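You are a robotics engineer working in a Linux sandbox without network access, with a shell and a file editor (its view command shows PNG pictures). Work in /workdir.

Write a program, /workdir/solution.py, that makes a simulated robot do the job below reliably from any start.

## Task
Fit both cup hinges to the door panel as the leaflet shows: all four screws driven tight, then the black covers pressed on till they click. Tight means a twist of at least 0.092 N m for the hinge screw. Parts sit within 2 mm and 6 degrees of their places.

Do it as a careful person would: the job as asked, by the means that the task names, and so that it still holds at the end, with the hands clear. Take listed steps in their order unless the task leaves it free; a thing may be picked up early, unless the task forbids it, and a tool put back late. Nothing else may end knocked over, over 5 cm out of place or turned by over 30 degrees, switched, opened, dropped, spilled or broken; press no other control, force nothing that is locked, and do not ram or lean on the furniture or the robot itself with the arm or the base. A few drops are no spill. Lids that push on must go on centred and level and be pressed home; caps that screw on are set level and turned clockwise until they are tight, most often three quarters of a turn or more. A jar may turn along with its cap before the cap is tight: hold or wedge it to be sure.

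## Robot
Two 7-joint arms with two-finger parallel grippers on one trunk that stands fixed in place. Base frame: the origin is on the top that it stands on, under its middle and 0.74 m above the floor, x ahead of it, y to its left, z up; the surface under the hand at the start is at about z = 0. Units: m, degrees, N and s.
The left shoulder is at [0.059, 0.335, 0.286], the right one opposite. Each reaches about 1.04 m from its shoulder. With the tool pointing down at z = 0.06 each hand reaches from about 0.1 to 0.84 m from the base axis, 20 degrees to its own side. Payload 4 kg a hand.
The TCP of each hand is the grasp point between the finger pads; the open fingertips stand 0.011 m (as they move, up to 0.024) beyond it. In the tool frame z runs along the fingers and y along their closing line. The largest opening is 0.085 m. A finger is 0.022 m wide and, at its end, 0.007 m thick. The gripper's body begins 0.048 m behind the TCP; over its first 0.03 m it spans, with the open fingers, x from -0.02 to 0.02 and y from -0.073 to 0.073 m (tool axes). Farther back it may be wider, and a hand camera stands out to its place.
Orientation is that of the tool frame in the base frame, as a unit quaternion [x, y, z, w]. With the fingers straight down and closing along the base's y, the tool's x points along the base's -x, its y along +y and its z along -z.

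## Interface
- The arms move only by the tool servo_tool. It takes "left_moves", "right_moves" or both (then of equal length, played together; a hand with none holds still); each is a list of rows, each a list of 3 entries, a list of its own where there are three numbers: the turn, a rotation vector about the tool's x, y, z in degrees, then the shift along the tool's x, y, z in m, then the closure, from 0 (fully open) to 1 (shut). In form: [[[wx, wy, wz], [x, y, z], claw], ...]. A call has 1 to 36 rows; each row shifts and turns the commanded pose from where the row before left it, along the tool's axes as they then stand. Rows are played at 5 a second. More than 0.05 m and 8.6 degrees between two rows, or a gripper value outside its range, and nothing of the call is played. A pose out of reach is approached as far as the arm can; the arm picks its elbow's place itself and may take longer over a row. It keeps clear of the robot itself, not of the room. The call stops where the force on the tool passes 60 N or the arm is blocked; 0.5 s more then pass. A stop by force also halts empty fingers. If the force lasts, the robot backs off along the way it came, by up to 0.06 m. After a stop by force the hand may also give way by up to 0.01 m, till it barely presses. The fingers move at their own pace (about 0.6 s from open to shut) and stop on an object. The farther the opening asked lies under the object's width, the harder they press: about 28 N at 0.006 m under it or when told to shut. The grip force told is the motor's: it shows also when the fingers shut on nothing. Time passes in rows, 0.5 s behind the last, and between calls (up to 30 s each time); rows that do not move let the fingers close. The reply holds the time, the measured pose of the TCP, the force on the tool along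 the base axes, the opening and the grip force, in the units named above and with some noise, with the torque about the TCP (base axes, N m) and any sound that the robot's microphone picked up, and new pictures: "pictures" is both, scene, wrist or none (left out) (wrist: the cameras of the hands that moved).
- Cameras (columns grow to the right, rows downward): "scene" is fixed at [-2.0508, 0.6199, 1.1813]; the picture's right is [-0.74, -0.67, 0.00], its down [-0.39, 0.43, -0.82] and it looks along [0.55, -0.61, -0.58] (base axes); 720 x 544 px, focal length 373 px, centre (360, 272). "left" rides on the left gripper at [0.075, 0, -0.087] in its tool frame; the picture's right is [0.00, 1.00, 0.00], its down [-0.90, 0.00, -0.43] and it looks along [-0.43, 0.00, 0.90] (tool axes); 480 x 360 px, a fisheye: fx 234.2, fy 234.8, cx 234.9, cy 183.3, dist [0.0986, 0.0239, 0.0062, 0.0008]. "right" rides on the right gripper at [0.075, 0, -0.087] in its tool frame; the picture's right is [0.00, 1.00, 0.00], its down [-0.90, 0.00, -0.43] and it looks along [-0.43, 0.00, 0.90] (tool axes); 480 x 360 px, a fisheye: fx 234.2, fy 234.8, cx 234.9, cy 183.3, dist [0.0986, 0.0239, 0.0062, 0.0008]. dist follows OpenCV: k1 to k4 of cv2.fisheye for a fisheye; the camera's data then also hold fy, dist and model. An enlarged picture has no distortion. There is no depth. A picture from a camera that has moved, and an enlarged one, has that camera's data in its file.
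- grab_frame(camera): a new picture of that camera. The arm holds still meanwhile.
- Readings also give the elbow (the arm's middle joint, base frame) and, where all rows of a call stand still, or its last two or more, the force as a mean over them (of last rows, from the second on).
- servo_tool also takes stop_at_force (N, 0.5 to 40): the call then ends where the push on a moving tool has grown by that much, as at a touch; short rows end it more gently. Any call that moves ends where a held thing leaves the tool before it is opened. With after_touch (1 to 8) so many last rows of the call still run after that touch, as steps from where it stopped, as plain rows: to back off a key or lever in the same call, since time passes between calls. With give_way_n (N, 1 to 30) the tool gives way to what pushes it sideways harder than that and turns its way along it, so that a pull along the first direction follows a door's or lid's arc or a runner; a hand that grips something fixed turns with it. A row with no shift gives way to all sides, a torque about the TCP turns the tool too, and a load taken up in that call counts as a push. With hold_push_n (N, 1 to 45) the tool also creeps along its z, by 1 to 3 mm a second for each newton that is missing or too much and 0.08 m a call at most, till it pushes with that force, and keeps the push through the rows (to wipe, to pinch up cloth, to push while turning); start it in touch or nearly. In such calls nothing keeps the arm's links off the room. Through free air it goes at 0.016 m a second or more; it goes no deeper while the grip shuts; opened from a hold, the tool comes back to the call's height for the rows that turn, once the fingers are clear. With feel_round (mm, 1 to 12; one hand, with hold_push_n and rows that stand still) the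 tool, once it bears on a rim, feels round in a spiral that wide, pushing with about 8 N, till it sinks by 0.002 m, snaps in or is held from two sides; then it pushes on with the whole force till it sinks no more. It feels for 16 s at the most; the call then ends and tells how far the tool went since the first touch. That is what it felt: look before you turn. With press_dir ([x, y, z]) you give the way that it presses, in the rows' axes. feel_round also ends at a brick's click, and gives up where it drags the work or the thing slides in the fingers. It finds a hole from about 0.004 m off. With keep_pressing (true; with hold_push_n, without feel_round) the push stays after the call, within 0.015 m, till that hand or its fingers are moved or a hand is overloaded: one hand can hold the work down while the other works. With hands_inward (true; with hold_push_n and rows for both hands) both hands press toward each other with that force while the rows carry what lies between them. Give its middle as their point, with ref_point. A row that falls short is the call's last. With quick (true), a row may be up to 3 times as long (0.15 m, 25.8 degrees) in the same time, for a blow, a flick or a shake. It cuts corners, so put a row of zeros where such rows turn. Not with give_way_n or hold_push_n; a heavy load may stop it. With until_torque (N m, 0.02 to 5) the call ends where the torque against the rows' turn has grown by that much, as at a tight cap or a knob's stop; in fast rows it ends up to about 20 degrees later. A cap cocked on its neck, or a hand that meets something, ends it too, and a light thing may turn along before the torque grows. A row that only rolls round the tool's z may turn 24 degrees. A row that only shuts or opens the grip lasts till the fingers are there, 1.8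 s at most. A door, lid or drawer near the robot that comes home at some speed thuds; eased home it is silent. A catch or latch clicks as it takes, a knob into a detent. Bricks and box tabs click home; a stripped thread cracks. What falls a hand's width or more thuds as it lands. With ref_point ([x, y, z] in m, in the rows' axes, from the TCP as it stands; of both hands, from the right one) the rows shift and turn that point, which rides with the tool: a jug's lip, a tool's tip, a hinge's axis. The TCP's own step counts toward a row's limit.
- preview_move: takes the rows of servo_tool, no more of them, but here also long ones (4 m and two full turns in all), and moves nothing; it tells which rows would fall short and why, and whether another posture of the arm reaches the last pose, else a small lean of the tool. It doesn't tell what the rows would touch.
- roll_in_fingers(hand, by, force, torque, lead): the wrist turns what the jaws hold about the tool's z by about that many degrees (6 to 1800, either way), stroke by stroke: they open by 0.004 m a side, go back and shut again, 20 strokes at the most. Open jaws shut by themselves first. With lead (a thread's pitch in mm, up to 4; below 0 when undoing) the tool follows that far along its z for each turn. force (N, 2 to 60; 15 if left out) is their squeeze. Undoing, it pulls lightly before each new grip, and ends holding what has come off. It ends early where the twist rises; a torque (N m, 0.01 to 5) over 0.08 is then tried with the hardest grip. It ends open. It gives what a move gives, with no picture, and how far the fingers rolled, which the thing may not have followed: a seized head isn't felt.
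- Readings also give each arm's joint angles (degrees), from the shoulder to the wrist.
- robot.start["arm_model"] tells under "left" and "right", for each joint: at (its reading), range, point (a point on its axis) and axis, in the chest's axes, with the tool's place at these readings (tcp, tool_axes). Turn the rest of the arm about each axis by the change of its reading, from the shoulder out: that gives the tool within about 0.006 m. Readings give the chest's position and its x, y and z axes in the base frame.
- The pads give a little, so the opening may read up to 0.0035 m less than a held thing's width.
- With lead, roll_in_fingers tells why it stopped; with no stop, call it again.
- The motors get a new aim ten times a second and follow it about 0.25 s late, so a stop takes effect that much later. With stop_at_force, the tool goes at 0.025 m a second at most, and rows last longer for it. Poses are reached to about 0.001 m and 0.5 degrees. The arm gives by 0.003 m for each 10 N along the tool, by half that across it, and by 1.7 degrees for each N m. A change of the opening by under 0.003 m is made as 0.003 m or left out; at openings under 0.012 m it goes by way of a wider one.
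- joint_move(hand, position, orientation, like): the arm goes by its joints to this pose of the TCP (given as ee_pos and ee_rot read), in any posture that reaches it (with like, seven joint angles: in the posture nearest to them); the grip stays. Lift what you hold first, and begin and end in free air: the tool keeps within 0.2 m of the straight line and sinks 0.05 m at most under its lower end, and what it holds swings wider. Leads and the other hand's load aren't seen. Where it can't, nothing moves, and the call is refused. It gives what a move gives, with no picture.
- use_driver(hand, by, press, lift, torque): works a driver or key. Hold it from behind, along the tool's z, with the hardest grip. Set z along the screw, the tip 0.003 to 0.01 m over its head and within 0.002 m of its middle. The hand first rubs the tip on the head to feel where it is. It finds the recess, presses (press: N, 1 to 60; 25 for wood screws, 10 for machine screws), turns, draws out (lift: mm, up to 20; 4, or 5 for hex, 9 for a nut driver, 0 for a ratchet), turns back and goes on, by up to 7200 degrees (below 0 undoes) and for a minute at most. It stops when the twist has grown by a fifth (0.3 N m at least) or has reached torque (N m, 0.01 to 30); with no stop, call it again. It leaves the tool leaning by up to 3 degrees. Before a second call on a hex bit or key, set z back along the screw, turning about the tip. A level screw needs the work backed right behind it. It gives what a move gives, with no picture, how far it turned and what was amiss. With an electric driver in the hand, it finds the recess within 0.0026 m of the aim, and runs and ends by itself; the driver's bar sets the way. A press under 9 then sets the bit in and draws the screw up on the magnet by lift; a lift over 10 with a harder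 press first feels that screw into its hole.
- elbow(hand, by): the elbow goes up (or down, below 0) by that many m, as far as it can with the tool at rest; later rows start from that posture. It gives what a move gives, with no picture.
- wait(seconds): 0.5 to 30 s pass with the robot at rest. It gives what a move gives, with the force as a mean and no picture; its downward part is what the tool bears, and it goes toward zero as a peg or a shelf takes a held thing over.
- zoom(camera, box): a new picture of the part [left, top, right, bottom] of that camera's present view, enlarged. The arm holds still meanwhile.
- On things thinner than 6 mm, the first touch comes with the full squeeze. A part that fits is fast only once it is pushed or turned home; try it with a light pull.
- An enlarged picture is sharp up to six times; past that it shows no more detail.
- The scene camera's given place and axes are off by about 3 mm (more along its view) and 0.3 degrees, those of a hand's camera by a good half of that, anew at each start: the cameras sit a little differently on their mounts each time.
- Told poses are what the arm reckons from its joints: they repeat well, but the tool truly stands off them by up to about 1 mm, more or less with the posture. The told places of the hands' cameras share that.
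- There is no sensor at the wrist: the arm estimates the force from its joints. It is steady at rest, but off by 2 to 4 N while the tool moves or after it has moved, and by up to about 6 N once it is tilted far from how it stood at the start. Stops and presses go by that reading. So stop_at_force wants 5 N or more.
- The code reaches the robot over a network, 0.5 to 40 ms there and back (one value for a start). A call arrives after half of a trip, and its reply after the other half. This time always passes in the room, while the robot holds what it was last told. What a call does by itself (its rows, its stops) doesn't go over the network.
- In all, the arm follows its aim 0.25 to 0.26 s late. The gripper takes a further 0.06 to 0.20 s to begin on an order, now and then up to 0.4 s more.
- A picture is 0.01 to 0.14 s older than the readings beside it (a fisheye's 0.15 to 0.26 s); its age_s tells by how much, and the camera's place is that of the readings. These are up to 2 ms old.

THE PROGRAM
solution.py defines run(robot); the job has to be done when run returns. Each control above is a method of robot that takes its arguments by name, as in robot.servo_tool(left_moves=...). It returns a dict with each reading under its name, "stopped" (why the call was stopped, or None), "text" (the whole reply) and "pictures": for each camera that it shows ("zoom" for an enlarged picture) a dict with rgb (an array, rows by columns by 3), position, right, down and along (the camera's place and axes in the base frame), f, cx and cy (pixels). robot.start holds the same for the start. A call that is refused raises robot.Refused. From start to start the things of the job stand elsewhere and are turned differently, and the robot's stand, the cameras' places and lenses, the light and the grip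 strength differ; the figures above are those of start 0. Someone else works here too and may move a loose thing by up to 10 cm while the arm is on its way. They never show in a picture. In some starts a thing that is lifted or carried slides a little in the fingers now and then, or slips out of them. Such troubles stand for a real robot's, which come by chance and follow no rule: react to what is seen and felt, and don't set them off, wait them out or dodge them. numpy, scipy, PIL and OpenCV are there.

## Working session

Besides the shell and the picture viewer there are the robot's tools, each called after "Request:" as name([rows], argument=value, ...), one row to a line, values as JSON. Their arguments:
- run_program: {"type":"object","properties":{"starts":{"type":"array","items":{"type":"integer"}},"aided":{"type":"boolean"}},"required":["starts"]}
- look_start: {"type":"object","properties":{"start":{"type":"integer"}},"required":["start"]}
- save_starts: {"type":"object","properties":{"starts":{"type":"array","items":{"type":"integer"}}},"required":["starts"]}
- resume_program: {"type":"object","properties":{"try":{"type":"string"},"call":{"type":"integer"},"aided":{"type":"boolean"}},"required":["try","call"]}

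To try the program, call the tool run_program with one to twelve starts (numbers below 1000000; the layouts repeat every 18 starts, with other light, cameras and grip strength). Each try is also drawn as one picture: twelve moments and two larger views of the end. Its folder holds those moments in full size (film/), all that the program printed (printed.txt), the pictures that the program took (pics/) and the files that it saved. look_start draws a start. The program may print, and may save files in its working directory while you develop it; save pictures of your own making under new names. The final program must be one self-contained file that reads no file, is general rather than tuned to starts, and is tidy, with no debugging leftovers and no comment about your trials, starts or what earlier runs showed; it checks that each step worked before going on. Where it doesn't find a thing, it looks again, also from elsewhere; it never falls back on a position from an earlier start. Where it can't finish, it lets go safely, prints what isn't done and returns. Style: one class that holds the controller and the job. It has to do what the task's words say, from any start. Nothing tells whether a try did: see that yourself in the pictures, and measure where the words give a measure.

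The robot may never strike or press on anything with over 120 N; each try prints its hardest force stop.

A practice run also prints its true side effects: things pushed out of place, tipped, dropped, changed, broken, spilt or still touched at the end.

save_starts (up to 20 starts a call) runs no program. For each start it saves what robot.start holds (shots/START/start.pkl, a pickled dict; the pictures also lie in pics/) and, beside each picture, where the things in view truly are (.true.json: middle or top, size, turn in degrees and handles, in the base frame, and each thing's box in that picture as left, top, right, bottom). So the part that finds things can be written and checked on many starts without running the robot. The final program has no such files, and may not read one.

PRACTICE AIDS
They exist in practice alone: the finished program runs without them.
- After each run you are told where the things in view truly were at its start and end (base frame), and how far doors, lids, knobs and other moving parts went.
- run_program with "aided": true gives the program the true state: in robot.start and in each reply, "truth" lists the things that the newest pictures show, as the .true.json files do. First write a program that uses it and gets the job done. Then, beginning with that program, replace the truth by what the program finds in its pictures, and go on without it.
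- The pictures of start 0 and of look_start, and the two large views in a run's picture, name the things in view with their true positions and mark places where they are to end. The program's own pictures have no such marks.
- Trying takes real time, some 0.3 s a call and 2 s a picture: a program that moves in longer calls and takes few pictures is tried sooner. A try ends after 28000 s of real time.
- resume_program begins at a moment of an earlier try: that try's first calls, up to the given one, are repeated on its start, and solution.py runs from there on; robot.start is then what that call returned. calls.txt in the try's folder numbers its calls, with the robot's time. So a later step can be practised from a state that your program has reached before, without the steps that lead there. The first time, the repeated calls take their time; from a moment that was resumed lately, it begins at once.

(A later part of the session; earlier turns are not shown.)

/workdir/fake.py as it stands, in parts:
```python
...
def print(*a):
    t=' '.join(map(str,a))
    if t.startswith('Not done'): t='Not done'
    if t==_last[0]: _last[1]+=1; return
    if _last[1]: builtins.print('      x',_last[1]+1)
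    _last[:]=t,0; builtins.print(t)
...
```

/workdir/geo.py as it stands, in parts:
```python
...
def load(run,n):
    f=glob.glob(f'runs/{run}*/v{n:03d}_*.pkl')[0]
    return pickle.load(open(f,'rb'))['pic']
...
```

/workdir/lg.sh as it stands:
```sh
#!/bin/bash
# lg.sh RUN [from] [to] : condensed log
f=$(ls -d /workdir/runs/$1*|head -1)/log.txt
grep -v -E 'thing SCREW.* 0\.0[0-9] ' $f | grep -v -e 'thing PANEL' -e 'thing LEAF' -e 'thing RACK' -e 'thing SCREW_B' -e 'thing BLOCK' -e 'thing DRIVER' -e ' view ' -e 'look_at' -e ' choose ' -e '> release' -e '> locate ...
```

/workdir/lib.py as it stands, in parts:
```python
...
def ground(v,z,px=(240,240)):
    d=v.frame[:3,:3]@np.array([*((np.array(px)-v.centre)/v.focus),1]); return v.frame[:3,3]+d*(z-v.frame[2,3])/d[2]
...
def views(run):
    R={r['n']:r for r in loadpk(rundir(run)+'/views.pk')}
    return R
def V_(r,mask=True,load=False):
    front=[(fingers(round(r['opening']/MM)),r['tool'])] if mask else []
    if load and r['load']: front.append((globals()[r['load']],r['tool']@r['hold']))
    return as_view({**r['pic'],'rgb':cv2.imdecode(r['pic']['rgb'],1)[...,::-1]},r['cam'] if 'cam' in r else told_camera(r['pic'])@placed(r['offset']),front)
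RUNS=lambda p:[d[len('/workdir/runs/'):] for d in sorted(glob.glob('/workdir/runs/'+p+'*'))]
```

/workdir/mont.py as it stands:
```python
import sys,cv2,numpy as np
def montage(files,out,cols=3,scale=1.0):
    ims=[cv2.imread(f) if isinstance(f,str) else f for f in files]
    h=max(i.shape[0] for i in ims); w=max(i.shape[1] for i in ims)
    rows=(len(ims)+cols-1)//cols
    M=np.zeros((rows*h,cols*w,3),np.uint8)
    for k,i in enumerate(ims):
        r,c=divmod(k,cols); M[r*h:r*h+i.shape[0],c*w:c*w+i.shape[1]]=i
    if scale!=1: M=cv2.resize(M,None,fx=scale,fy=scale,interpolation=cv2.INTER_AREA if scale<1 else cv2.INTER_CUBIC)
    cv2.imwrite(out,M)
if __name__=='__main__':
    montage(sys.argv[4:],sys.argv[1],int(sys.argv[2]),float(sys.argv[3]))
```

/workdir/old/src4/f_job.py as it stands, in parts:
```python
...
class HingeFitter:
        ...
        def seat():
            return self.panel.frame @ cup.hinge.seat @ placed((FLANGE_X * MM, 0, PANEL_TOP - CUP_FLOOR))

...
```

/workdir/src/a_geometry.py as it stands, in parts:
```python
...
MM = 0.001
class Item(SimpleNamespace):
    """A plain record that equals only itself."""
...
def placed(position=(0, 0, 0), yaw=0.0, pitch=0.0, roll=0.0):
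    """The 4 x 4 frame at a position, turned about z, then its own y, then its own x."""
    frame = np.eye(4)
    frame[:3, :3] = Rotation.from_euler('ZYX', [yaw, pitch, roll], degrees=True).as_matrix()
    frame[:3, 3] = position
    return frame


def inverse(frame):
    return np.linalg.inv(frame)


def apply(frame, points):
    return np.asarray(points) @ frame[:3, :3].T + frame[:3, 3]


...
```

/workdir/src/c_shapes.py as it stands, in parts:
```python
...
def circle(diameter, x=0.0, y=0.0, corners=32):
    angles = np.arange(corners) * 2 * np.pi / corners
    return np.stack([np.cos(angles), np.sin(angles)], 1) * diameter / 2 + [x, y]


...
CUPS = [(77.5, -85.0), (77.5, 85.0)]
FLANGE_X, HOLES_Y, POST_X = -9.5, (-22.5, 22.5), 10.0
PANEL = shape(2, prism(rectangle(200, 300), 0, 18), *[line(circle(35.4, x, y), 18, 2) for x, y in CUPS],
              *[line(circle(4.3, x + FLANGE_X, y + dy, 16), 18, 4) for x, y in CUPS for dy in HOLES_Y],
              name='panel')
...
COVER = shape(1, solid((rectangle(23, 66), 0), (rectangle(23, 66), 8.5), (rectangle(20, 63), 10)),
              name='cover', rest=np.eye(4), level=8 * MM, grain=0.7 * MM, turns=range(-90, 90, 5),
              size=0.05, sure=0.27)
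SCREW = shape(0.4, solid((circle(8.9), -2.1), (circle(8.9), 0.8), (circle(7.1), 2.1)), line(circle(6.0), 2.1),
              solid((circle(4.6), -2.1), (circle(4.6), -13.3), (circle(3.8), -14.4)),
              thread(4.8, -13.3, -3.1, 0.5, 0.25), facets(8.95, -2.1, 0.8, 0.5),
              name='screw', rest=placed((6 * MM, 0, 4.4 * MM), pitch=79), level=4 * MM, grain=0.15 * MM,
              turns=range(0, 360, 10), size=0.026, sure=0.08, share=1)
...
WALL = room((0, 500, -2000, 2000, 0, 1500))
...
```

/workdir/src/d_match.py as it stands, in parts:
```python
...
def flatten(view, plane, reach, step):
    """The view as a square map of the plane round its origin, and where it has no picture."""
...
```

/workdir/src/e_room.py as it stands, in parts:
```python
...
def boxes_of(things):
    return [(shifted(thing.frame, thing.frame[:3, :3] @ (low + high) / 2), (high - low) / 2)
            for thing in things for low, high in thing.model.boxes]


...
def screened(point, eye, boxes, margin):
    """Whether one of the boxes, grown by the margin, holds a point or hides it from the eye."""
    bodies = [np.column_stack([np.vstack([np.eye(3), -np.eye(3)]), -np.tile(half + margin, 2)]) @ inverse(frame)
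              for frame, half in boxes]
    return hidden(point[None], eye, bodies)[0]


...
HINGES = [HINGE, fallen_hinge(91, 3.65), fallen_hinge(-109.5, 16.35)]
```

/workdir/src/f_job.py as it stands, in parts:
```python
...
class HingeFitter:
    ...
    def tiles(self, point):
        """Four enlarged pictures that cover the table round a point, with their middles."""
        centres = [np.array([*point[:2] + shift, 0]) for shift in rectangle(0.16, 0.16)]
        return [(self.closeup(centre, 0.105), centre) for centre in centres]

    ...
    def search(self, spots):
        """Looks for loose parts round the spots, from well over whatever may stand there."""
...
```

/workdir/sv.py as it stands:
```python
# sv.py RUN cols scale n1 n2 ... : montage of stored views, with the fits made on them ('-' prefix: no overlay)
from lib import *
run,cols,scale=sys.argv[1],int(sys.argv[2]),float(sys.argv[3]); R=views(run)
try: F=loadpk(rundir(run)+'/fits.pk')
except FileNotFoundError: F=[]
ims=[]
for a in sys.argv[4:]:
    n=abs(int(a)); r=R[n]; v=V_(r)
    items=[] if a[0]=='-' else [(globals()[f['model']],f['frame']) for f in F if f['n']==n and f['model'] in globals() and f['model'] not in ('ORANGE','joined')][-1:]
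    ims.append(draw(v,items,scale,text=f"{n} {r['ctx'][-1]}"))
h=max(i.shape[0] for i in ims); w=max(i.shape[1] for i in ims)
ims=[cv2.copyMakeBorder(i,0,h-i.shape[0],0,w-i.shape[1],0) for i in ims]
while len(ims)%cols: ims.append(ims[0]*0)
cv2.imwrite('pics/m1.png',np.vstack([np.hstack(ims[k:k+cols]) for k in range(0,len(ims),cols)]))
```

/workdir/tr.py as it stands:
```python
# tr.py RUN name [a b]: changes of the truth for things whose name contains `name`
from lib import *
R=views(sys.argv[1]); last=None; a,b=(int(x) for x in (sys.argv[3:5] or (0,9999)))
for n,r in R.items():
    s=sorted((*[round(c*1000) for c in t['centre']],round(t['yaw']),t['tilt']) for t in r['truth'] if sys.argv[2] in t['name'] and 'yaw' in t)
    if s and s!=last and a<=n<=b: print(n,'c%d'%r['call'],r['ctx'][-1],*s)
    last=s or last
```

View /workdir/runs/027_start61/film.png

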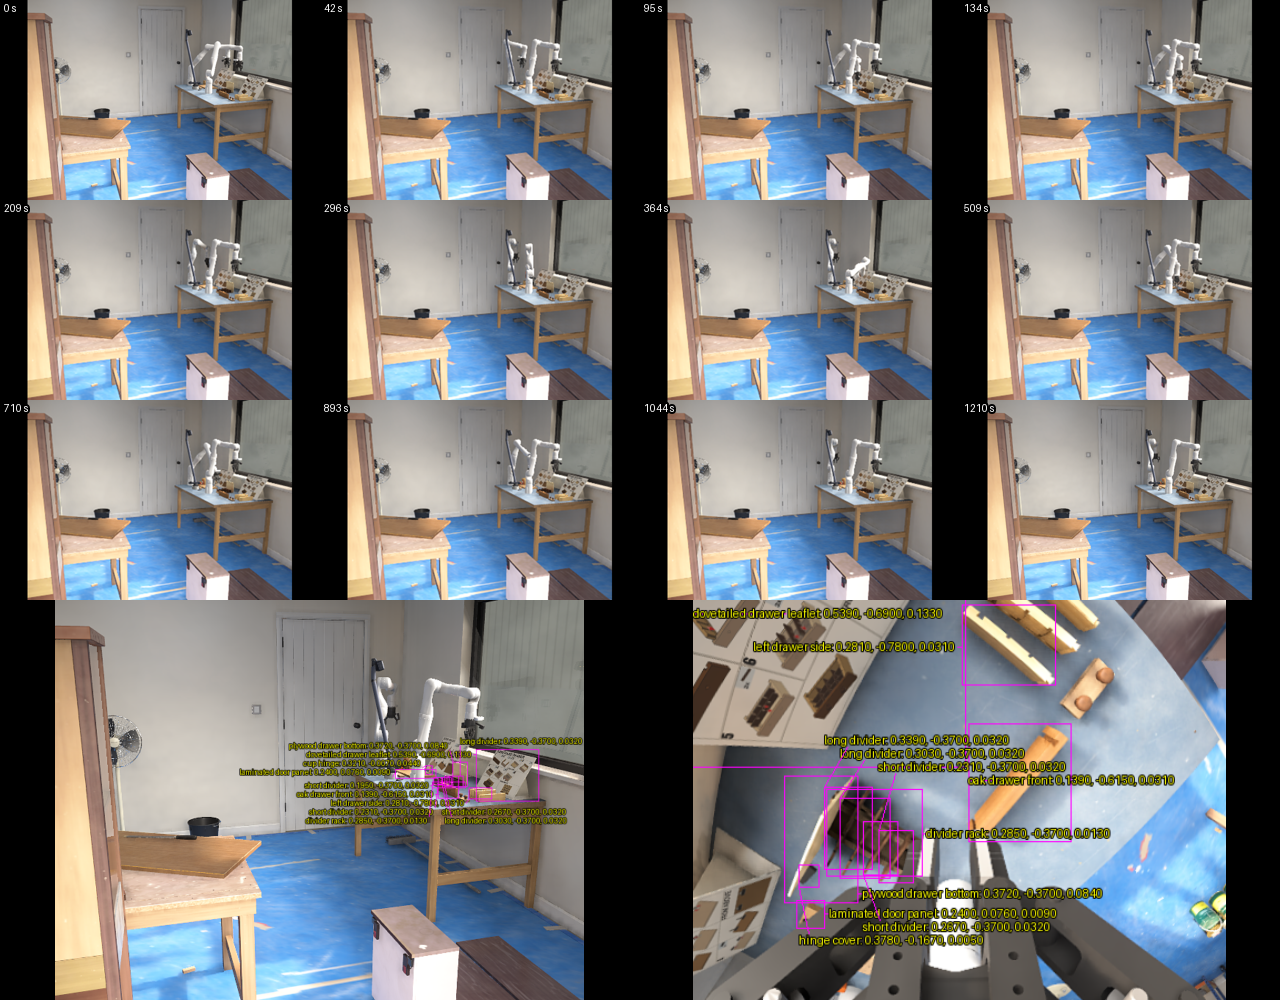

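```bash
cd /workdir && awk '$1>=608 && $1<=642' runs/027_start61/log.txt | grep -v -e view -e ' fit ' | cut -c1-220; grep -E '^ *(38[3-9]|39[0-6])\b' runs/027_start61/calls.txt | cut -c1-300; grep -E 'thing (BLOCK|DRIVER|LEAF|RACK|SCREW_B|PANEL)' runs/027_start61/log.txt | head -6
```

```text
 608.6 c382     at l (380.1 -172.8 53.6|60 17) J [47, 50, -4, 81, -19, 45, 84]
 608.6 c382  >>> locate l 
 608.6 c383     glitter 0.010
 608.6 c383  !! FALSE from locate
 608.6 c383  >>> look_at l
 608.6 c383     choose 48 finite 48 -> ('right', np.float64(2.81), ['(256.2 312.2 65.3|-150 5)']) 0.3s
 608.6 c383  >>>> park l
 620.2 c387     at l (267.1 628.4 350.0|-125 0) J [1, 12, 70, 92, -11, 84, 15]
 621.8 c388     * elbow stop:  heard: None turned None (266.9 628.9 350.7|-125 0) F [1.9, -1.5, -2.3] T [0.02, 0.43, 0.15] open 0.0161
 624.6 c389     * joint_move stop:  heard: None turned None (269.0 630.3 350.0|-125 -0) F [2.4, -1.7, -2.7] T [0.1, 0.44, 0.18] open 0.0161
 636.1 c393  !! TROUBLE in travel : the arm has no clear way to its goal
 636.1 c393  > stand_screw r the left screw of the left hinge
 636.1 c393  >> fetch r screw
 636.1 c393  >>> look_at r
 636.1 c393     choose 96 finite 96 -> ('right', np.float64(0.98), ['(150.3 183.6 56.5|-60 17)']) 0.3s
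 641.3 c396     at r (150.0 183.8 56.6|-60 17) J [45, 50, -45, 103, 42, 31, 11]
 641.3 c396  >>> locate r 
 641.3 c397     glitter -0.009
 641.3 c397  !! FALSE from locate
 641.3 c397  >>> look_at r
383 608.6 s zoom
384 609.6 s preview_move
385 611.8 s servo_tool
386 619.5 s servo_tool
387 620.2 s servo_tool
388 621.8 s elbow
389 624.6 s joint_move
390 624.8 s preview_move
391 632.6 s servo_tool
392 634.4 s servo_tool
393 636.1 s servo_tool
394 636.6 s preview_move
395 640.1 s servo_tool
396 641.3 s servo_tool
  55.3 c58       thing PANEL (239.7 76.2 0.0|1.1 0.0 0.0) 1.0 
  55.3 c58       thing DRIVER (337.7 276.2 6.0|0.0 0.0 0.0) 1.0 
  55.3 c58       thing BLOCK (337.7 276.2 0.0|0.0 0.0 0.0) 1.0 
 138.2 c103      thing PANEL (240.2 76.9 0.0|1.0 0.0 0.0) 1.0 
 138.2 c103      thing DRIVER (337.7 276.2 6.0|0.0 0.0 0.0) 1.0 
 138.2 c103      thing BLOCK (337.7 276.2 0.0|0.0 0.0 0.0) 1.0 
```

```bash
cd /workdir && sed -n 175,245p src/d_match.py; python - <<'EOF'
from lib import *
R=views('027_start61')
print([(n,r['ctx'][-1]) for n,r in R.items() if n<30])
EOF
```

```text
    return best_fit(refine(model, guess, [view], blurs=(2.5, 1.5), share=model.share) for guess in guesses)


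def joined(parts, middle, reach):
    """One model of the edges that several (model, frame) have within reach of a middle."""
    points, steps, first, second, sharp, weights = [np.concatenate(column) for column in zip(*[
        (apply(frame, model.points), *[vectors @ frame[:3, :3].T for vectors in (model.steps, *model.normals)],
         model.sharp, model.weights) for model, frame in parts])]
    near = np.linalg.norm((points - middle) * [1, 1, 2], axis=1) < reach
    return Item(points=points[near], steps=steps[near], normals=(first[near], second[near]), sharp=sharp[near],
                weights=weights[near], middle=middle,
                bodies=[faces @ inverse(frame) for model, frame in parts for faces in model.bodies])


def grid(reach, step):
    """Shifts by up to reach, which is given for x, y and z."""
    return np.array(list(product(*[np.arange(-int(limit / step), limit / step + 0.1) * step for limit in reach])))


def sweep(model, frames, views, reach):
    """Slides a wire model over the table in all views at once. Gives its best frame and agreement."""
    shifts, fits = grid(reach, 4 * MM), []
    for frame in frames:
        points, found, total = shifts[:, None] + apply(frame, model.points), 0.0, 0.0
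        for view in views:
            pixels = project(view, points)
            steps = project(view, points + model.steps @ frame[:3, :3].T) - pixels
            shown = in_picture(view, pixels)
            found = found + (sample(edges_of(view, 1.5), pixels) * unit(doubled(steps, shown))).sum((1, 2))
            total = total + shown.sum(1)
        scores = found / (total + 0.2 * total.max() + 1)
        fits.append((shifted(frame, shifts[scores.argmax()]), scores.max()))
    return best_fit(fits)


def orange_handle(frame, views, reach):
    """The frame near a given one in which the driver's handle covers most orange, and how much."""
    shifts = grid((reach, reach, 0), 4 * MM)
    inside = np.vstack([at_height(rectangle(38, 38), z) for z in range(118, 220, 20)])
    points, found, total = shifts[:, None] + apply(frame, inside), 0.0, 0.0
    for view in views:
        red, green, blue = view.rgb.astype(np.float32).transpose(2, 0, 1) + 10
        orange = ((red > 1.6 * green) & (red > 2.4 * blue) & (red > 90)).astype(np.float32)
        pixels = project(view, points)
        found = found + sample(cv2.blur(orange, (5, 5)), pixels).sum(1)
        total = total + in_picture(view, pixels).sum(1)
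    scores = found / (total + len(inside))
    return shifted(frame, shifts[scores.argmax()]), scores.max()


def glitter(view, frame):
    """How much more detail there is inside a screw than in the rest of the picture."""
    soft = cv2.GaussianBlur(np.log(view.rgb.astype(np.float32).mean(2) + 25), (0, 0), 1)
    detail = np.hypot(cv2.Sobel(soft, -1, 1, 0), cv2.Sobel(soft, -1, 0, 1))
    inside = np.vstack([at_height(circle(2, corners=4), z) for z in np.arange(-13, 1, 0.25)])
    return np.median(sample(detail, project(view, apply(frame, inside))[None])) - np.median(detail)


def specks(view, centre, reach, step=0.5 * MM):
    """Places of a screw's size that look unlike all that lies round them, as (point, strength)."""
    rgb, blank = flatten(view, placed(centre), reach, step)
    soft = np.log(cv2.GaussianBlur(rgb, (0, 0), 1.0) + np.float32(25))
    odd = np.full(blank.shape, 0.25, np.float32)
    for shift in np.rint(circle(34 * MM / step, corners=24)).astype(int):
        odd = np.minimum(odd, cv2.absdiff(soft, np.roll(soft, shift, (0, 1))) @ np.float32([1 / 3] * 3))
    strength = cv2.GaussianBlur(odd, (0, 0), 3 * MM / step)
    strength[ndimage.maximum_filter(blank, int(32 * MM / step), mode='constant', cval=True)] = 0
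    crests = np.argwhere((strength == ndimage.maximum_filter(strength, 21)) & (strength > 0.05))
    return [(centre + np.append(crest[::-1] - len(blank) // 2, 0) * step, strength[tuple(crest)]) for crest in crests]
[(1, 'calibrate'), (2, 'calibrate'), (3, 'calibrate'), (4, 'calibrate'), (5, 'find'), (6, 'survey'), (7, 'survey'), (8, 'survey'), (9, 'survey'), (10, 'survey'), (11, 'survey'), (12, 'survey'), (13, 'survey'), (14, 'survey'), (15, 'survey'), (16, 'survey'), (17, 'survey'), (18, 'survey'), (19, 'survey'), (20, 'survey'), (21, 'survey'), (22, 'survey'), (23, 'survey'), (24, 'survey'), (25, 'survey'), (26, 'survey'), (27, 'survey'), (28, 'locate'), (29, 'locate_load')]
```

```bash
cd /workdir && python sv.py 027_start61 4 0.8 -18 -19 -20 -21 -23 -24 -25 -26
```

```text
(no output)
```

View /workdir/pics/m1.png

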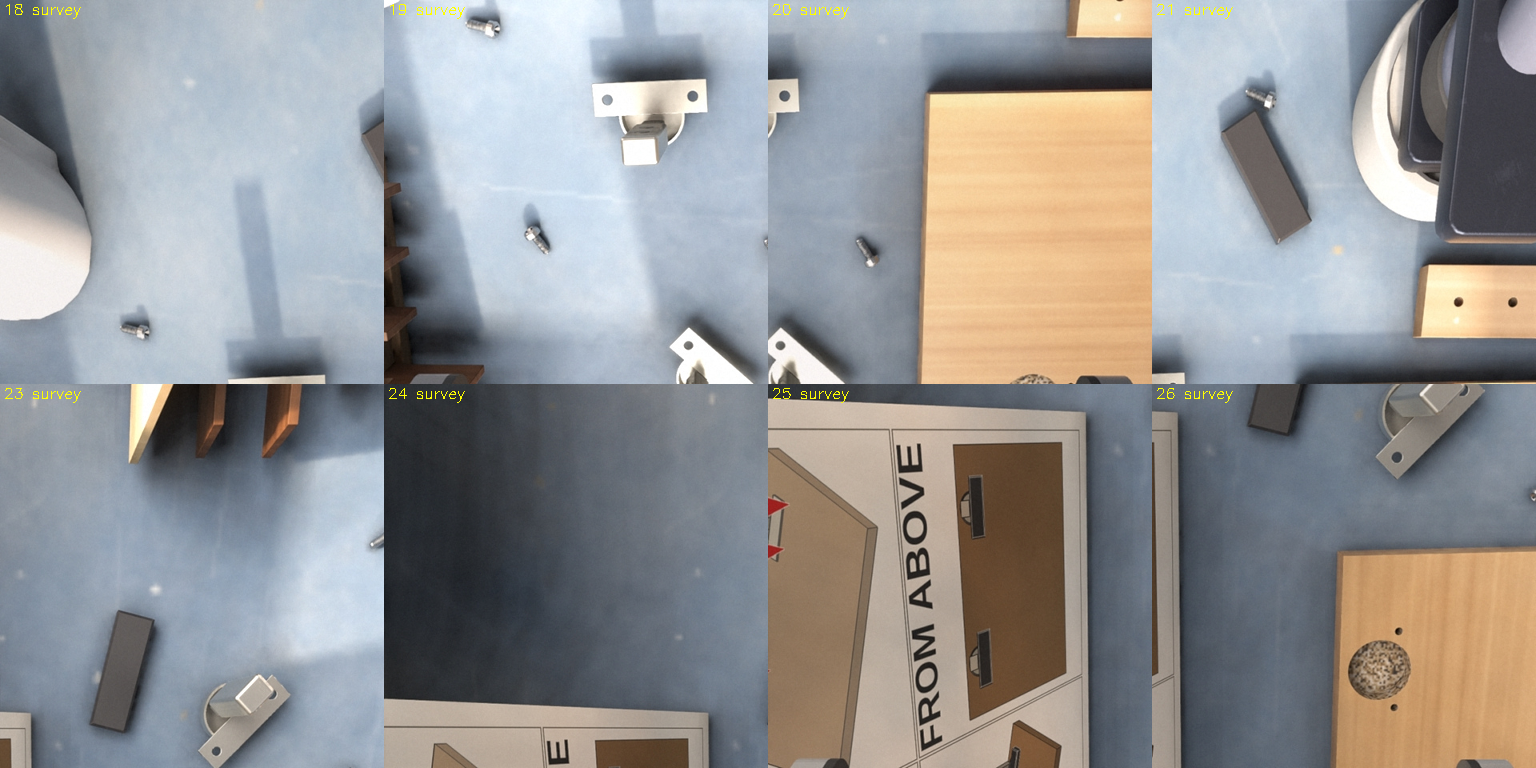

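```bash
cd /workdir && W=150 ./lg.sh 027_start64 680 790 | grep -v -e thing -e glitter | head -36; python tr.py 027_start64 'hinge screw' 95 125 | cut -c1-150;  python tr.py 027_start64 'cover' 95 125 | cut -c1-150; grep 'thing COVER' runs/027_start64/log.txt | head -4
```

```text
 684.6 c440 at l (310.1 -151.6 67.6|60 17) J [38, 46, -27, 94, 6, 36, 60]
 684.6 c441 fit v85 match SCREW (289.9 -197.7 14.4|-115.5 79.0 0.0) 0.21
 693.2 c444 at l (290.2 -198.3 65.1|65 0) J [60, 51, -13, 76, 12, 55, 41]
 694.3 c446 fit v86 match SCREW (288.5 -202.9 14.4|-113.7 79.0 0.0) 0.16
 698.1 c448 feel False (288.3 -202.9 37.7|66 -0) F [0.4, 0.2, 1.0] load None
 704.7 c453 !! TROUBLE in take : the fingers did not get hold of the screw
 704.7 c453 > stand_screw l the left screw of the left hinge
 717.0 c456 at l (288.3 -202.6 65.0|-114 -0) J [84, 53, 34, 76, -31, 60, -112]
 718.1 c458 fit v87 match SCREW (292.5 -193.6 14.4|-109.3 79.0 0.0) 0.16
 718.1 c458 !! FALSE from take
 727.3 c462 at l (292.2 -193.9 66.1|-109 0) J [76, 50, 19, 77, -18, 56, -124]
 728.5 c464 fit v88 match SCREW (292.1 -192.9 14.4|-109.6 79.0 -0.0) 0.16
 732.2 c466 feel False (292.9 -192.8 37.5|-109 0) F [0.2, -1.2, -0.2] load None
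 738.6 c471 !! TROUBLE in take : the fingers did not get hold of the screw
 738.6 c471 > stand_screw l the left screw of the left hinge
 745.3 c473 at l (291.7 -193.1 64.8|-110 0) J [76, 50, 19, 78, -17, 55, -124]
 746.5 c475 fit v89 match SCREW (292.0 -192.8 14.4|-110.5 79.0 0.0) 0.13
 750.5 c477 feel False (292.0 -192.8 37.6|-110 0) F [-1.0, 1.1, -1.1] load None
 755.8 c481 !! TROUBLE in take : the fingers did not get hold of the screw
 755.8 c481 > stand_screw l the left screw of the left hinge
 761.3 c483 at l (292.2 -192.9 65.6|-111 -0) J [76, 50, 18, 78, -17, 55, -123]
 762.5 c485 fit v90 match SCREW (292.2 -193.0 14.4|-110.2 79.0 0.0) 0.15
 766.1 c487 feel False (292.3 -192.4 36.7|-110 -0) F [-1.4, 0.8, -0.8] load None
 772.7 c492 !! TROUBLE in take : the fingers did not get hold of the screw
 772.7 c492 > start_afresh l
 783.1 c496 at l (267.3 630.1 349.4|-125 0) J [-26, 7, 34, 92, -4, 82, 6]
 786.3 c498 * joint_move stop: (265.8 630.5 350.1|-125 -0) F [-1.2, 0.4, -3.9]
 786.3 c498 > stand_screw l the left screw of the left hinge
  48.1 c53       thing COVER (278.6 -179.9 0.0|-23.1 0.0 0.0) 0.6 
  48.1 c53       thing COVER (218.4 -54.3 0.0|-66.5 0.0 0.0) 0.58 
 890.9 c562      thing COVER (278.6 -179.9 0.0|-23.1 0.0 0.0) 0.6 
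 890.9 c562      thing COVER (218.4 -54.3 0.0|-66.5 0.0 0.0) 0.58 
```

```bash
cd /workdir && cat > pk.py <<'EOF'
# pk.py RUN : screw pokes
import re,sys,glob
for d in sorted(glob.glob('runs/'+sys.argv[1]+'*')):
    L=open(d+'/log.txt').read().split('\n'); on=False; out=[]
    for i,l in enumerate(L):
        if re.search(r'\d +> ',l): on='stand_screw' in l
        if not on: continue
        if 'best_shift SCREW' in l and 'hold' in L[i+1]: off=L[i+1].split('off')[1].split('open')[0]
        if re.search('feel (True|False)',l) and 'load (' in l and ('hover True' in L[i-1] or 'hover True' in L[i-2]) and abs(float(re.findall(r'[-\d.]+',l.split('load')[1])[4]))<30:
            t=re.search(r'\((\S+) (\S+) (\S+)\|(\S+) (\S+)\)',l).groups(); z=re.findall(r'[-\d.]+',l.split('load')[1])[2]
            bad='TROUBLE' in L[i+1]; seat=next((x.split('seat')[1] for x in L[i:i+16] if 'screw seat' in x),'') if not bad else 'MISS'
            hand=next(x.split()[3] for x in L[i::-1] if '  at ' in x)
            out.append('%s %s %4s z%s %s'%(l[:6],hand,t[3],z,seat.split('|')[0]))
    print(d[-2:],' | '.join(out[:7]))
EOF
python pk.py 027
```

```text
59  256.1 l   90 z31.7  (0.4 -0.5 14.0 |  355.3 l  -60 z31.2  (-0.2 0.1 14.0 |  461.9 l  -29 z31.8  (0.7 -0.2 13.0 |  569.9 l  -29 z32.1  (-0.5 0.1 14.0
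61  295.7 r  -28 z31.4  (0.6 -0.2 13.0 |  396.5 r  -29 z31.6  (-0.4 0.4 14.0 |  497.4 l   61 z30.8  (-0.4 -1.3 13.5 | 1137.5 r   31 z32.0  (0.4 0.6 12.5
62  366.6 r   -0 z34.6 MISS |  390.2 r    1 z35.3 MISS |  472.9 r    0 z35.5 MISS |  495.6 r  -29 z35.5 MISS |  509.6 r    1 z35.3 MISS |  523.2 r    1 z35.2 MISS |  606.1 r    0 z34.9 MISS
63  239.3 l   -1 z32.0  (1.3 0.2 12.5 |  348.3 r   -1 z31.7  (-1.0 0.4 14.0 |  396.8 r   -0 z31.5  (-0.6 -0.4 14.0 |  484.7 r   -0 z31.5  (-0.3 0.1 14.0
64  367.6 r    7 z31.5  (-0.4 -0.2 14.0 |  526.4 l    7 z32.0  (-0.5 0.7 14.0 |  645.0 r   67 z31.3  (-0.3 -0.3 14.0
65  204.9 l    7 z30.9  (-0.6 0.1 14.0 |  307.7 l   37 z31.9  (0.8 0.8 13.0 |  423.6 r    7 z31.4  (-0.5 -0.1 14.0 |  558.6 r    7 z31.6  (0.9 0.2 12.5
66  342.8 r  -31 z32.4  (-0.5 0.1 14.0
67  305.9 l   26 z31.3  (-0.3 -0.8 13.5 |  447.4 r   -4 z34.6 MISS |  462.8 r   -5 z31.9  (-1.1 0.2 14.0 |  566.2 r   -3 z31.6  (-0.1 -0.3 14.0 |  782.7 r   27 z31.4  (-0.9 0.1 14.0
68  314.1 l   33 z31.6  (-0.5 -0.2 14.0 |  428.7 l   33 z31.5  (-1.2 0.4 14.0 |  550.6 r    3 z34.6 MISS |  565.3 r    3 z31.8  (-0.2 -0.6 14.0
69  204.8 l    4 z31.3  (-0.8 -0.2 14.0 |  317.4 l   34 z34.3 MISS |  342.9 l   34 z34.1 MISS |  366.7 l    4 z31.1  (0.7 0.5 12.5 |  507.5 r    4 z31.8  (1.3 0.4 12.5 |  661.5 r    5 z32.1  (1.3 0.7 12.5
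70  227.5 l  -28 z32.0  (-1.0 -0.0 14.0 |  343.3 r    1 z32.2  (-0.8 0.4 14.0 |  435.3 r    1 z32.1  (-0.0 -0.2 14.0 |  550.0 r    1 z31.6  (1.2 0.7 12.5
71  265.8 l   30 z31.5  (1.5 0.8 13.0 |  389.0 l   30 z31.6  (0.6 0.6 13.0 |  510.2 r   -0 z31.4  (-0.8 0.0 14.0 |  685.8 r    0 z31.8  (-0.1 0.1 14.0
```

```bash
cd /workdir && python sv.py 027_start64 4 0.8 85 86 87 88 && cp pics/m1.png pics/a.png && grep -n 'view' runs/027_start62/log.txt | sed -n '8,40p' | awk '{print $2,$5}' | tr '\n' ' '; python tr.py 027_start62 'hinge screw' 30 80 | cut -c1-140; python sv.py 027_start62 4 0.8 -41 -63 -64 -65 && python -c "
import cv2,numpy as np
cv2.imwrite('pics/m1.png',np.vstack([cv2.imread('pics/a.png'),cv2.imread('pics/m1.png')]))"; python - <<'EOF'
from lib import *
R=views('027_start64')
for n in (85,86,87,88): print(n,[(t['name'],t['centre'],t.get('yaw'),t.get('tilt')) for t in R[n]['truth'] if 'screw'==t['name'].split()[-1] or 'hinge screw' in t['name'] or 'cover' in t['name']])
EOF
```

```text
133.4 35 133.4 36 151.0 37 158.1 38 162.9 39 187.4 40 187.4 41 187.4 42 203.5 48 211.2 49 255.0 55 283.0 56 312.7 57 323.6 58 347.6 59 347.6 60 347.6 61 372.3 62 372.3 63 372.3 64 429.6 65 436.9 66 453.9 67 453.9 68 453.9 69 479.0 70 479.0 71 479.0 72 501.8 73 501.8 74 501.8 75 515.3 76 515.3 77 30 c68 locate_panel (93, 104, 3, -114, 79) (182, -169, 3, 145, 79) (279, -91, 3, -80, 79) (448, -42, 3, 23, 79)
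31 c69 locate_panel (93, 104, 3, -114, 79) (182, -169, 3, 145, 79) (279, -91, 3, -80, 79)
40 c132 locate_load (93, 104, 3, -114, 79) (279, -91, 3, -80, 79) (379, -12, 50, -165, 2)
41 c133 locate_panel (93, 104, 3, -114, 79) (279, -91, 3, -80, 79) (379, -12, 50, -165, 2) (448, -42, 3, 23, 79)
42 c134 locate_panel (93, 104, 3, -114, 79) (279, -91, 3, -80, 79) (379, -12, 50, -165, 2)
43 c141 search (93, 104, 3, -114, 79) (279, -91, 3, -80, 79) (369, 17, 24, -146, 48)
45 c143 search (93, 104, 3, -114, 79) (279, -91, 3, -80, 79) (369, 17, 24, -146, 48) (448, -42, 3, 23, 79)
46 c144 search (93, 104, 3, -114, 79) (279, -91, 3, -80, 79) (369, 17, 24, -146, 48)
50 c177 search (93, 104, 3, -114, 79) (242, 41, 21, 58, 79) (369, 17, 24, -146, 48)
52 c179 search (93, 104, 3, -114, 79) (242, 41, 21, 58, 79) (369, 17, 24, -146, 48) (448, -42, 3, 23, 79)
53 c180 search (93, 104, 3, -114, 79) (242, 41, 21, 58, 79) (369, 17, 24, -146, 48)
57 c212 locate (93, 104, 3, -114, 79) (244, 213, 21, -86, 79) (369, 17, 24, -146, 48)
59 c237 locate_load (93, 104, 3, -114, 79) (364, 45, 49, -16, 1) (369, 17, 24, -146, 48)
60 c238 locate_panel (93, 104, 3, -114, 79) (365, 45, 49, -16, 1) (369, 17, 24, -146, 48) (448, -42, 3, 23, 79)
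62 c260 locate_load (93, 104, 3, -114, 79) (364, -15, 50, -19, 1) (369, 19, 24, -118, 34)
65 c295 locate (93, 104, 3, -114, 79) (240, 215, 21, -87, 79) (369, 19, 24, -113, 37)
67 c313 locate_load (93, 104, 3, -114, 79) (366, -12, 49, -14, 0) (369, 19, 24, -117, 35)
70 c336 locate_load (93, 104, 3, -114, 79) (351, -8, 50, -49, 10) (369, 19, 24, -117, 33)
73 c357 locate_load (93, 104, 3, -114, 79) (367, -14, 49, -19, 10) (369, 19, 24, -120, 29)
74 c358 locate_panel (93, 104, 3, -114, 79) (367, -13, 49, -19, 10) (369, 19, 24, -120, 29)
76 c370 locate_load (93, 104, 3, -114, 79) (367, -13, 50, -19, 10) (370, 19, 24, -117, 34)
79 c398 locate (93, 104, 3, -114, 79) (241, 213, 21, -84, 79) (369, 19, 24, -117, 34)
85 [('hinge screw', [0.293, -0.193, 0.003], -23.0, 79), ('hinge screw', [0.448, 0.131, 0.025], -134.0, 0), ('hinge screw', [0.461, 0.006, 0.026], -156.0, 0), ('hinge screw', [0.466, -0.038, 0.026], -159.0, 0), ('hinge cover', [0.248, -0.096, 0.005], -169.0, 0), ('hinge cover', [0.278, -0.18, 0.005], -113.0, 0)]
86 [('hinge screw', [0.293, -0.193, 0.003], -23.0, 79), ('hinge screw', [0.448, 0.131, 0.025], -134.0, 0), ('hinge screw', [0.461, 0.006, 0.026], -156.0, 0), ('hinge screw', [0.466, -0.038, 0.026], -159.0, 0), ('hinge cover', [0.248, -0.096, 0.005], -169.0, 0), ('hinge cover', [0.278, -0.18, 0.005], -113.0, 0)]
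87 [('hinge screw', [0.293, -0.193, 0.003], -23.0, 79), ('hinge screw', [0.448, 0.131, 0.025], -134.0, 0), ('hinge screw', [0.461, 0.006, 0.026], -156.0, 0), ('hinge screw', [0.466, -0.038, 0.026], -159.0, 0), ('hinge cover', [0.248, -0.096, 0.005], -169.0, 0), ('hinge cover', [0.278, -0.18, 0.005], -113.0, 0)]
88 [('hinge screw', [0.293, -0.193, 0.003], -23.0, 79), ('hinge screw', [0.448, 0.131, 0.025], -134.0, 0), ('hinge screw', [0.461, 0.006, 0.026], -156.0, 0), ('hinge screw', [0.466, -0.038, 0.026], -159.0, 0), ('hinge cover', [0.248, -0.096, 0.005], -169.0, 0), ('hinge cover', [0.278, -0.18, 0.005], -113.0, 0)]
```

View /workdir/pics/m1.png

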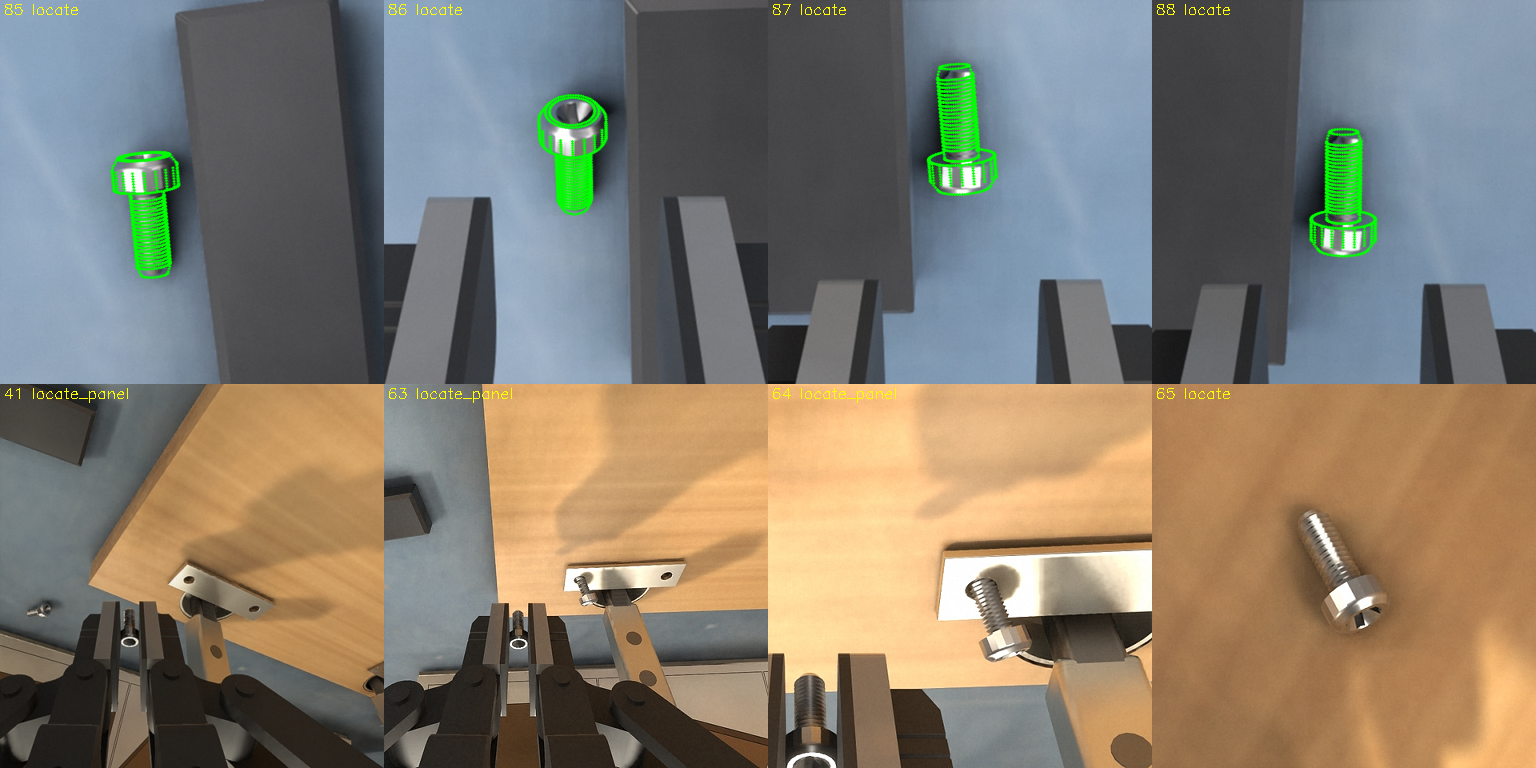

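```bash
cd /workdir
cat > mk_tiles.py <<'EOF'
from lib import *
OUT=[]
for run in RUNS('02[067]'):
    try: R=views(run)
    except Exception: continue
    ns=sorted(R); groups=[]; cur=[]
    for n in ns:
        r=R[n]
        if r['ctx'][-1] in('survey','search'):
            if r['pic'].get('dist') is None: cur.append(n)
        elif cur and r['ctx'][-1]!='find': groups.append((cur,n)); cur=[]
    for g,nxt in groups:
        T={}
        for n in g:
            for t in R[n]['truth']:
                if t['name']=='hinge screw' and t.get('tilt',0)>20: T[tuple(t['centre'])]=t
        if 'cam' not in R[g[0]]: continue
        OUT.append(dict(run=run,ns=g,kind=R[g[0]]['ctx'][-1],recs=[{k:R[n][k] for k in('pic','cam','tool','opening','load','hold','n')} for n in g],things=R[nxt]['things'],truth=list(T)))
        print(run,g[0],len(g),OUT[-1]['kind'],len(T),end=' | ')
pickle.dump(OUT,open('/tmp/tiles.pk','wb'))
EOF
python mk_tiles.py
```

```text
020_start36 8 16 survey 4 | 020_start36 42 4 search 2 | 020_start36 49 4 search 4 | 020_start37 8 16 survey 4 | 020_start37 53 4 search 3 | 020_start37 65 4 search 2 | 020_start37 81 4 search 1 | 020_start37 87 4 search 1 | 020_start39 8 16 survey 4 | 020_start40 8 16 survey 4 | 020_start42 8 16 survey 4 | 020_start42 42 4 search 2 | 020_start42 49 4 search 3 | 020_start44 8 16 survey 4 | 020_start44 42 4 search 4 | 020_start44 60 4 search 3 | 020_start44 67 4 search 2 | 020_start44 92 4 search 1 | 026_start60 8 16 survey 4 | 027_start59 9 16 survey 4 | 027_start61 8 16 survey 4 | 027_start61 35 4 search 4 | 027_start62 8 16 survey 4 | 027_start62 44 4 search 4 | 027_start62 51 4 search 4 | 027_start63 8 16 survey 4 | 027_start63 115 4 search 0 | 027_start64 8 16 survey 4 | 027_start64 97 4 search 1 | 027_start64 118 4 search 1 |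 027_start64 160 4 search 1 | 027_start65 8 16 survey 4 | 027_start66 8 16 survey 4 | 027_start67 8 16 survey 4 | 027_start67 40 4 search 4 | 027_start67 62 4 search 3 | 027_start67 89 4 search 1 | 027_start68 8 16 survey 4 | 027_start68 41 4 search 4 | 027_start69 8 16 survey 4 | 027_start69 65 4 search 1 | 027_start69 72 4 search 1 | 027_start70 8 16 survey 4 | 027_start71 8 16 survey 4 | 027_start71 70 4 search 1 | 
```

```bash
cd /workdir && cat > t28.py <<'EOF'
from lib import *
HINGE1,HINGE2=HINGES[1:3]
G=pickle.load(open('/tmp/tiles.pk','rb')); step=.5*MM
def disc(d): return cv2.getStructuringElement(cv2.MORPH_ELLIPSE,(d,d))
def feats(view,centre,reach):
    rgb,blank=flatten(view,placed(centre),reach,step)
    L=np.log(cv2.GaussianBlur(rgb,(0,0),.7)+np.float32(25)); g=L.mean(2)
    soft=np.log(cv2.GaussianBlur(rgb,(0,0),1.0)+np.float32(25))
    odd=np.full(blank.shape,.25,np.float32)
    for sh in np.rint(circle(34*MM/step,corners=24)).astype(int): odd=np.minimum(odd,cv2.absdiff(soft,np.roll(soft,sh,(0,1)))@np.float32([1/3]*3))
    odd=cv2.GaussianBlur(odd,(0,0),6)
    F=dict(odd=odd)
    for d in (9,15):
        m=(cv2.morphologyEx(L,cv2.MORPH_CLOSE,disc(d))-cv2.morphologyEx(L,cv2.MORPH_OPEN,disc(d))).mean(2)
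        F['m%d'%d]=cv2.GaussianBlur(np.minimum(cv2.morphologyEx(m,cv2.MORPH_OPEN,disc(7)),.6),(0,0),5)
    gx,gy=cv2.Sobel(g,-1,1,0),cv2.Sobel(g,-1,0,1)
    e=np.sqrt(np.maximum(cv2.cornerMinEigenVal(g,5),0)); F['eig']=cv2.GaussianBlur(np.minimum(e,.04),(0,0),6)
    F['eig2']=cv2.GaussianBlur(cv2.morphologyEx(e,cv2.MORPH_OPEN,disc(7)),(0,0),5)
    F['eig3']=cv2.GaussianBlur(cv2.morphologyEx(np.sqrt(np.maximum(cv2.cornerMinEigenVal(g,3),0)),cv2.MORPH_OPEN,disc(5)),(0,0),5)
    bad=ndimage.maximum_filter(blank,int(20*MM/step),mode='constant',cval=True)
    return F,bad
res={}; ALL=[]
for grp in G:
    things=[Item(model=globals()[m],frame=f,seat=s) for m,f,s in grp['things'] if m in globals() and m not in('joined',) and not(m=='SCREW' and s is None)]
    panel=next(t for t in things if t.model is PANEL); wall=next(t for t in things if t.model is WALL)
    screens=boxes_of(t for t in things if t.model is not PANEL and not(t.model is COVER and t.seat is None))
    C={}
    for r in grp['recs']:
        v=V_(r,load=True); centre=ground(v,0.004); centre[:2]=centre[:2].round(3); eye=v.frame[:3,3]
        F,bad=feats(v,centre,.12)
        T=[eye+(np.array(t)-eye)*(eye[2]-.004)/(eye[2]-t[2]-.001) for t in grp['truth']]
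        for k,S in F.items():
            S=S*~bad
            for c in np.argwhere((S==ndimage.maximum_filter(S,25))&(S>.12*{'o':.2,'m':.4,'e':.03}[k[0]])):
                p=centre+np.append(c[::-1]-len(S)//2,0)*step
                if screened(p,eye,screens,3*MM) or not -.07<p[0]<wall.frame[0,3]: continue
                top=eye+(p-eye)*(eye[2]-.018)/(eye[2]-.004); loc=apply(inverse(panel.frame),top)[:2]*1000
                if min(np.linalg.norm(loc-q) for q in CUPS)<22 or min(np.linalg.norm(loc-[x-9.5,y+d]) for x,y in CUPS for d in HOLES_Y)<5: continue
                lab=next((i for i,t in enumerate(T) if np.linalg.norm((t-p)[:2])<.012),-1)
                C.setdefault(k,[]).append((float(S[tuple(c)]),lab,p,r['n']))
                if k=='m15': ALL.append((grp['run'],r['n'],lab,p,{q:float(F[q][tuple(c)]) for q in F}))
    grp['C']=C
    for k,c in C.items():
        tr=[max((s for s,l,_,_ in c if l==i),default=0) for i in range(len(grp['truth']))]
        res.setdefault(k,[]).append((grp['run'],grp['ns'][0],grp['kind'],tr,sorted((s for s,l,_,_ in c if l<0),reverse=True)))
for k,rr in res.items():
    tr=np.array([s for r in rr if r[2]=='survey' for s in r[3]]); fa=np.array([s for r in rr if r[2]=='survey' for s in r[4]]); med=np.median(tr)
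    print(k,'true/med lowest',np.sort(tr/med)[:6].round(2),'false top',np.sort(fa/med)[::-1][[0,1,2,5,10,20,40]].round(2),'med %.3f'%med,'beaten',sum(s<f for r in rr if r[2]=='survey' for s in r[3] for f in r[4]))
pickle.dump((res,ALL,[(g['run'],g['kind'],g['C']) for g in G]),open('/tmp/det.pk','wb'))
EOF
time python t28.py
```

```text
odd true/med lowest [0.41 0.42 0.46 0.52 0.58 0.58] false top [1.22 1.14 1.12 1.08 1.01 0.89 0.73] med 0.183 beaten 134
m9 true/med lowest [0.51 0.52 0.59 0.62 0.65 0.65] false top [2.03 2.02 1.85 1.73 0.95 0.81 0.69] med 0.133 beaten 68
m15 true/med lowest [0.64 0.74 0.74 0.75 0.76 0.79] false top [1.24 1.16 1.12 1.   0.94 0.79 0.67] med 0.326 beaten 36
eig true/med lowest [0.83 0.9  0.9  0.93 0.94 0.95] false top [0.78 0.77 0.77 0.75 0.72 0.69 0.65] med 0.035 beaten 0
eig2 true/med lowest [0.57 0.63 0.64 0.7  0.71 0.71] false top [0.53 0.49 0.48 0.46 0.41 0.38 0.36] med 0.067 beaten 0
eig3 true/med lowest [0.59 0.64 0.67 0.68 0.7  0.73] false top [0.52 0.51 0.51 0.47 0.46 0.42 0.39] med 0.042 beaten 0
real	2m47.293s
user	2m45.724s
sys	0m2.783s
```

```bash
cd /workdir && cat > t29.py <<'EOF'
from lib import *
res,ALL,GC=pickle.load(open('/tmp/det.pk','rb'))
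for r in res['eig2']: print(r[0][-2:],r[1],r[2][:3],[int(s*1000) for s in r[3]],[int(s*1000) for s in r[4][:3]],end=' | ')
print()
X=[(a[2]>=0,a[4]) for a in ALL]
for name,f in dict(e2=lambda d:d['eig2'],e2m=lambda d:(d['eig2']*d['m15'])**.5,e3m=lambda d:(d['eig3']*d['m15'])**.5,e2o=lambda d:(d['eig2']**2*d['odd'])**(1/3),e3=lambda d:d['eig3'],e23=lambda d:(d['eig3']*d['eig2'])**.5).items():
    t=np.sort([f(d) for l,d in X if l]); fa=np.sort([f(d) for l,d in X if not l])[::-1]; m=np.median(t)
    print(name,len(t),len(fa),(t[[5,10,20,30,50]]/m).round(2),(fa[[0,2,5,10,20,40,80]]/m).round(2))
G=pickle.load(open('/tmp/tiles.pk','rb')); V={(g['run'],r['n']):r for g in G for r in g['recs']}
c=sorted(((s,run,n,p) for run,k,C in GC for s,l,p,n in C.get('eig2',[]) if l<0),key=lambda x:-x[0])[:24]
ims=[]
for s,run,n,p in c:
    im=cv2.resize(flatten(V_(V[run,n]),placed(p),.025,.5*MM)[0][...,::-1],(160,160)); cv2.putText(im,'%d %s:%d'%(s*1000,run[-2:],n),(2,12),0,.45,(0,255,255)); ims.append(im)
cv2.imwrite('pics/m1.png',np.vstack([np.hstack(ims[k:k+8]) for k in (0,8,16)]))
EOF
python t29.py
```

```text
36 8 sur [77, 66, 82, 72] [28, 27, 25] | 36 42 sea [69, 67] [30, 25, 24] | 36 49 sea [0, 89, 60, 86] [24, 20, 18] | 37 8 sur [59, 67, 89, 57] [18, 17, 16] | 37 53 sea [0, 80, 0] [33, 31, 26] | 37 65 sea [0, 62] [34, 23, 21] | 37 81 sea [71] [71, 23, 15] | 37 87 sea [0] [17, 15, 13] | 39 8 sur [74, 67, 79, 91] [32, 25, 24] | 40 8 sur [59, 48, 72, 67] [30, 27, 26] | 42 8 sur [65, 68, 65, 52] [20, 18, 18] | 42 42 sea [60, 65] [14, 9, 9] | 42 49 sea [63, 56, 72] [27, 16, 15] | 44 8 sur [115, 96, 66, 78] [25, 25, 23] | 44 42 sea [99, 0, 59, 0] [28, 26, 26] | 44 60 sea [89, 67, 0] [34, 27, 27] | 44 67 sea [0, 80] [21, 19, 17] | 44 92 sea [76] [18, 17, 16] | 60 8 sur [66, 62, 73, 49] [23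, 22, 20] | 59 9 sur [70, 76, 80, 61] [35, 31, 25] | 61 8 sur [51, 80, 72, 61] [29, 23, 21] | 61 35 sea [69, 0, 0, 62] [24, 23, 19] | 62 8 sur [80, 81, 49, 70] [23, 22, 22] | 62 44 sea [71, 0, 0, 120] [21, 19, 16] | 62 51 sea [71, 50, 0, 0] [25, 15, 14] | 63 8 sur [58, 62, 57, 48] [17, 16, 15] | 63 115 sea [] [17, 16, 15] | 64 8 sur [59, 64, 61, 62] [26, 24, 24] | 64 97 sea [61] [22, 21, 21] | 64 118 sea [64] [23, 22, 20] | 64 160 sea [60] [22, 22, 21] | 65 8 sur [48, 42, 38, 42] [24, 22, 16] | 66 8 sur [96, 86, 107, 91] [27, 23, 23] | 67 8 sur [70, 74, 47, 83] [26, 24, 23] | 67 40 sea [54, 0, 62, 0] [14, 14, 14] | 67 62 sea [56, 0, 0] [25, 13, 13] | 67 89 sea [105] [30, 21, 16] | 68 8 sur [73, 71, 67, 88] [33, 28, 26] | 68 41 sea [69, 75, 71, 0] [23, 22, 19] | 69 8 sur [56, 52, 59, 67] [25, 25, 24] | 69 65 sea [81] [29, 18, 17] | 69 72 sea [69] [13, 13, 10] | 70 8 sur [73, 47, 53, 64] [22, 21, 21] | 71 8 sur [68, 60, 68, 71] [32, 31, 26] | 71 70 sea [0] [25, 19, 15] | 
e2 240 3169 [0.33 0.38 0.53 0.58 0.71] [1.26 0.58 0.43 0.4  0.37 0.34 0.31]
e2m 240 3169 [0.31 0.45 0.64 0.76 0.82] [1.31 0.68 0.63 0.54 0.5  0.45 0.4 ]
e3m 240 3169 [0.31 0.46 0.66 0.75 0.82] [1.28 0.67 0.63 0.58 0.52 0.47 0.43]
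e2o 240 3169 [0.38 0.5  0.62 0.74 0.84] [1.02 0.55 0.52 0.45 0.41 0.37 0.32]
e3 240 3169 [0.32 0.37 0.55 0.62 0.73] [1.24 0.62 0.49 0.46 0.42 0.38 0.34]
e23 240 3169 [0.33 0.37 0.54 0.61 0.71] [1.24 0.6  0.46 0.42 0.39 0.36 0.33]
```

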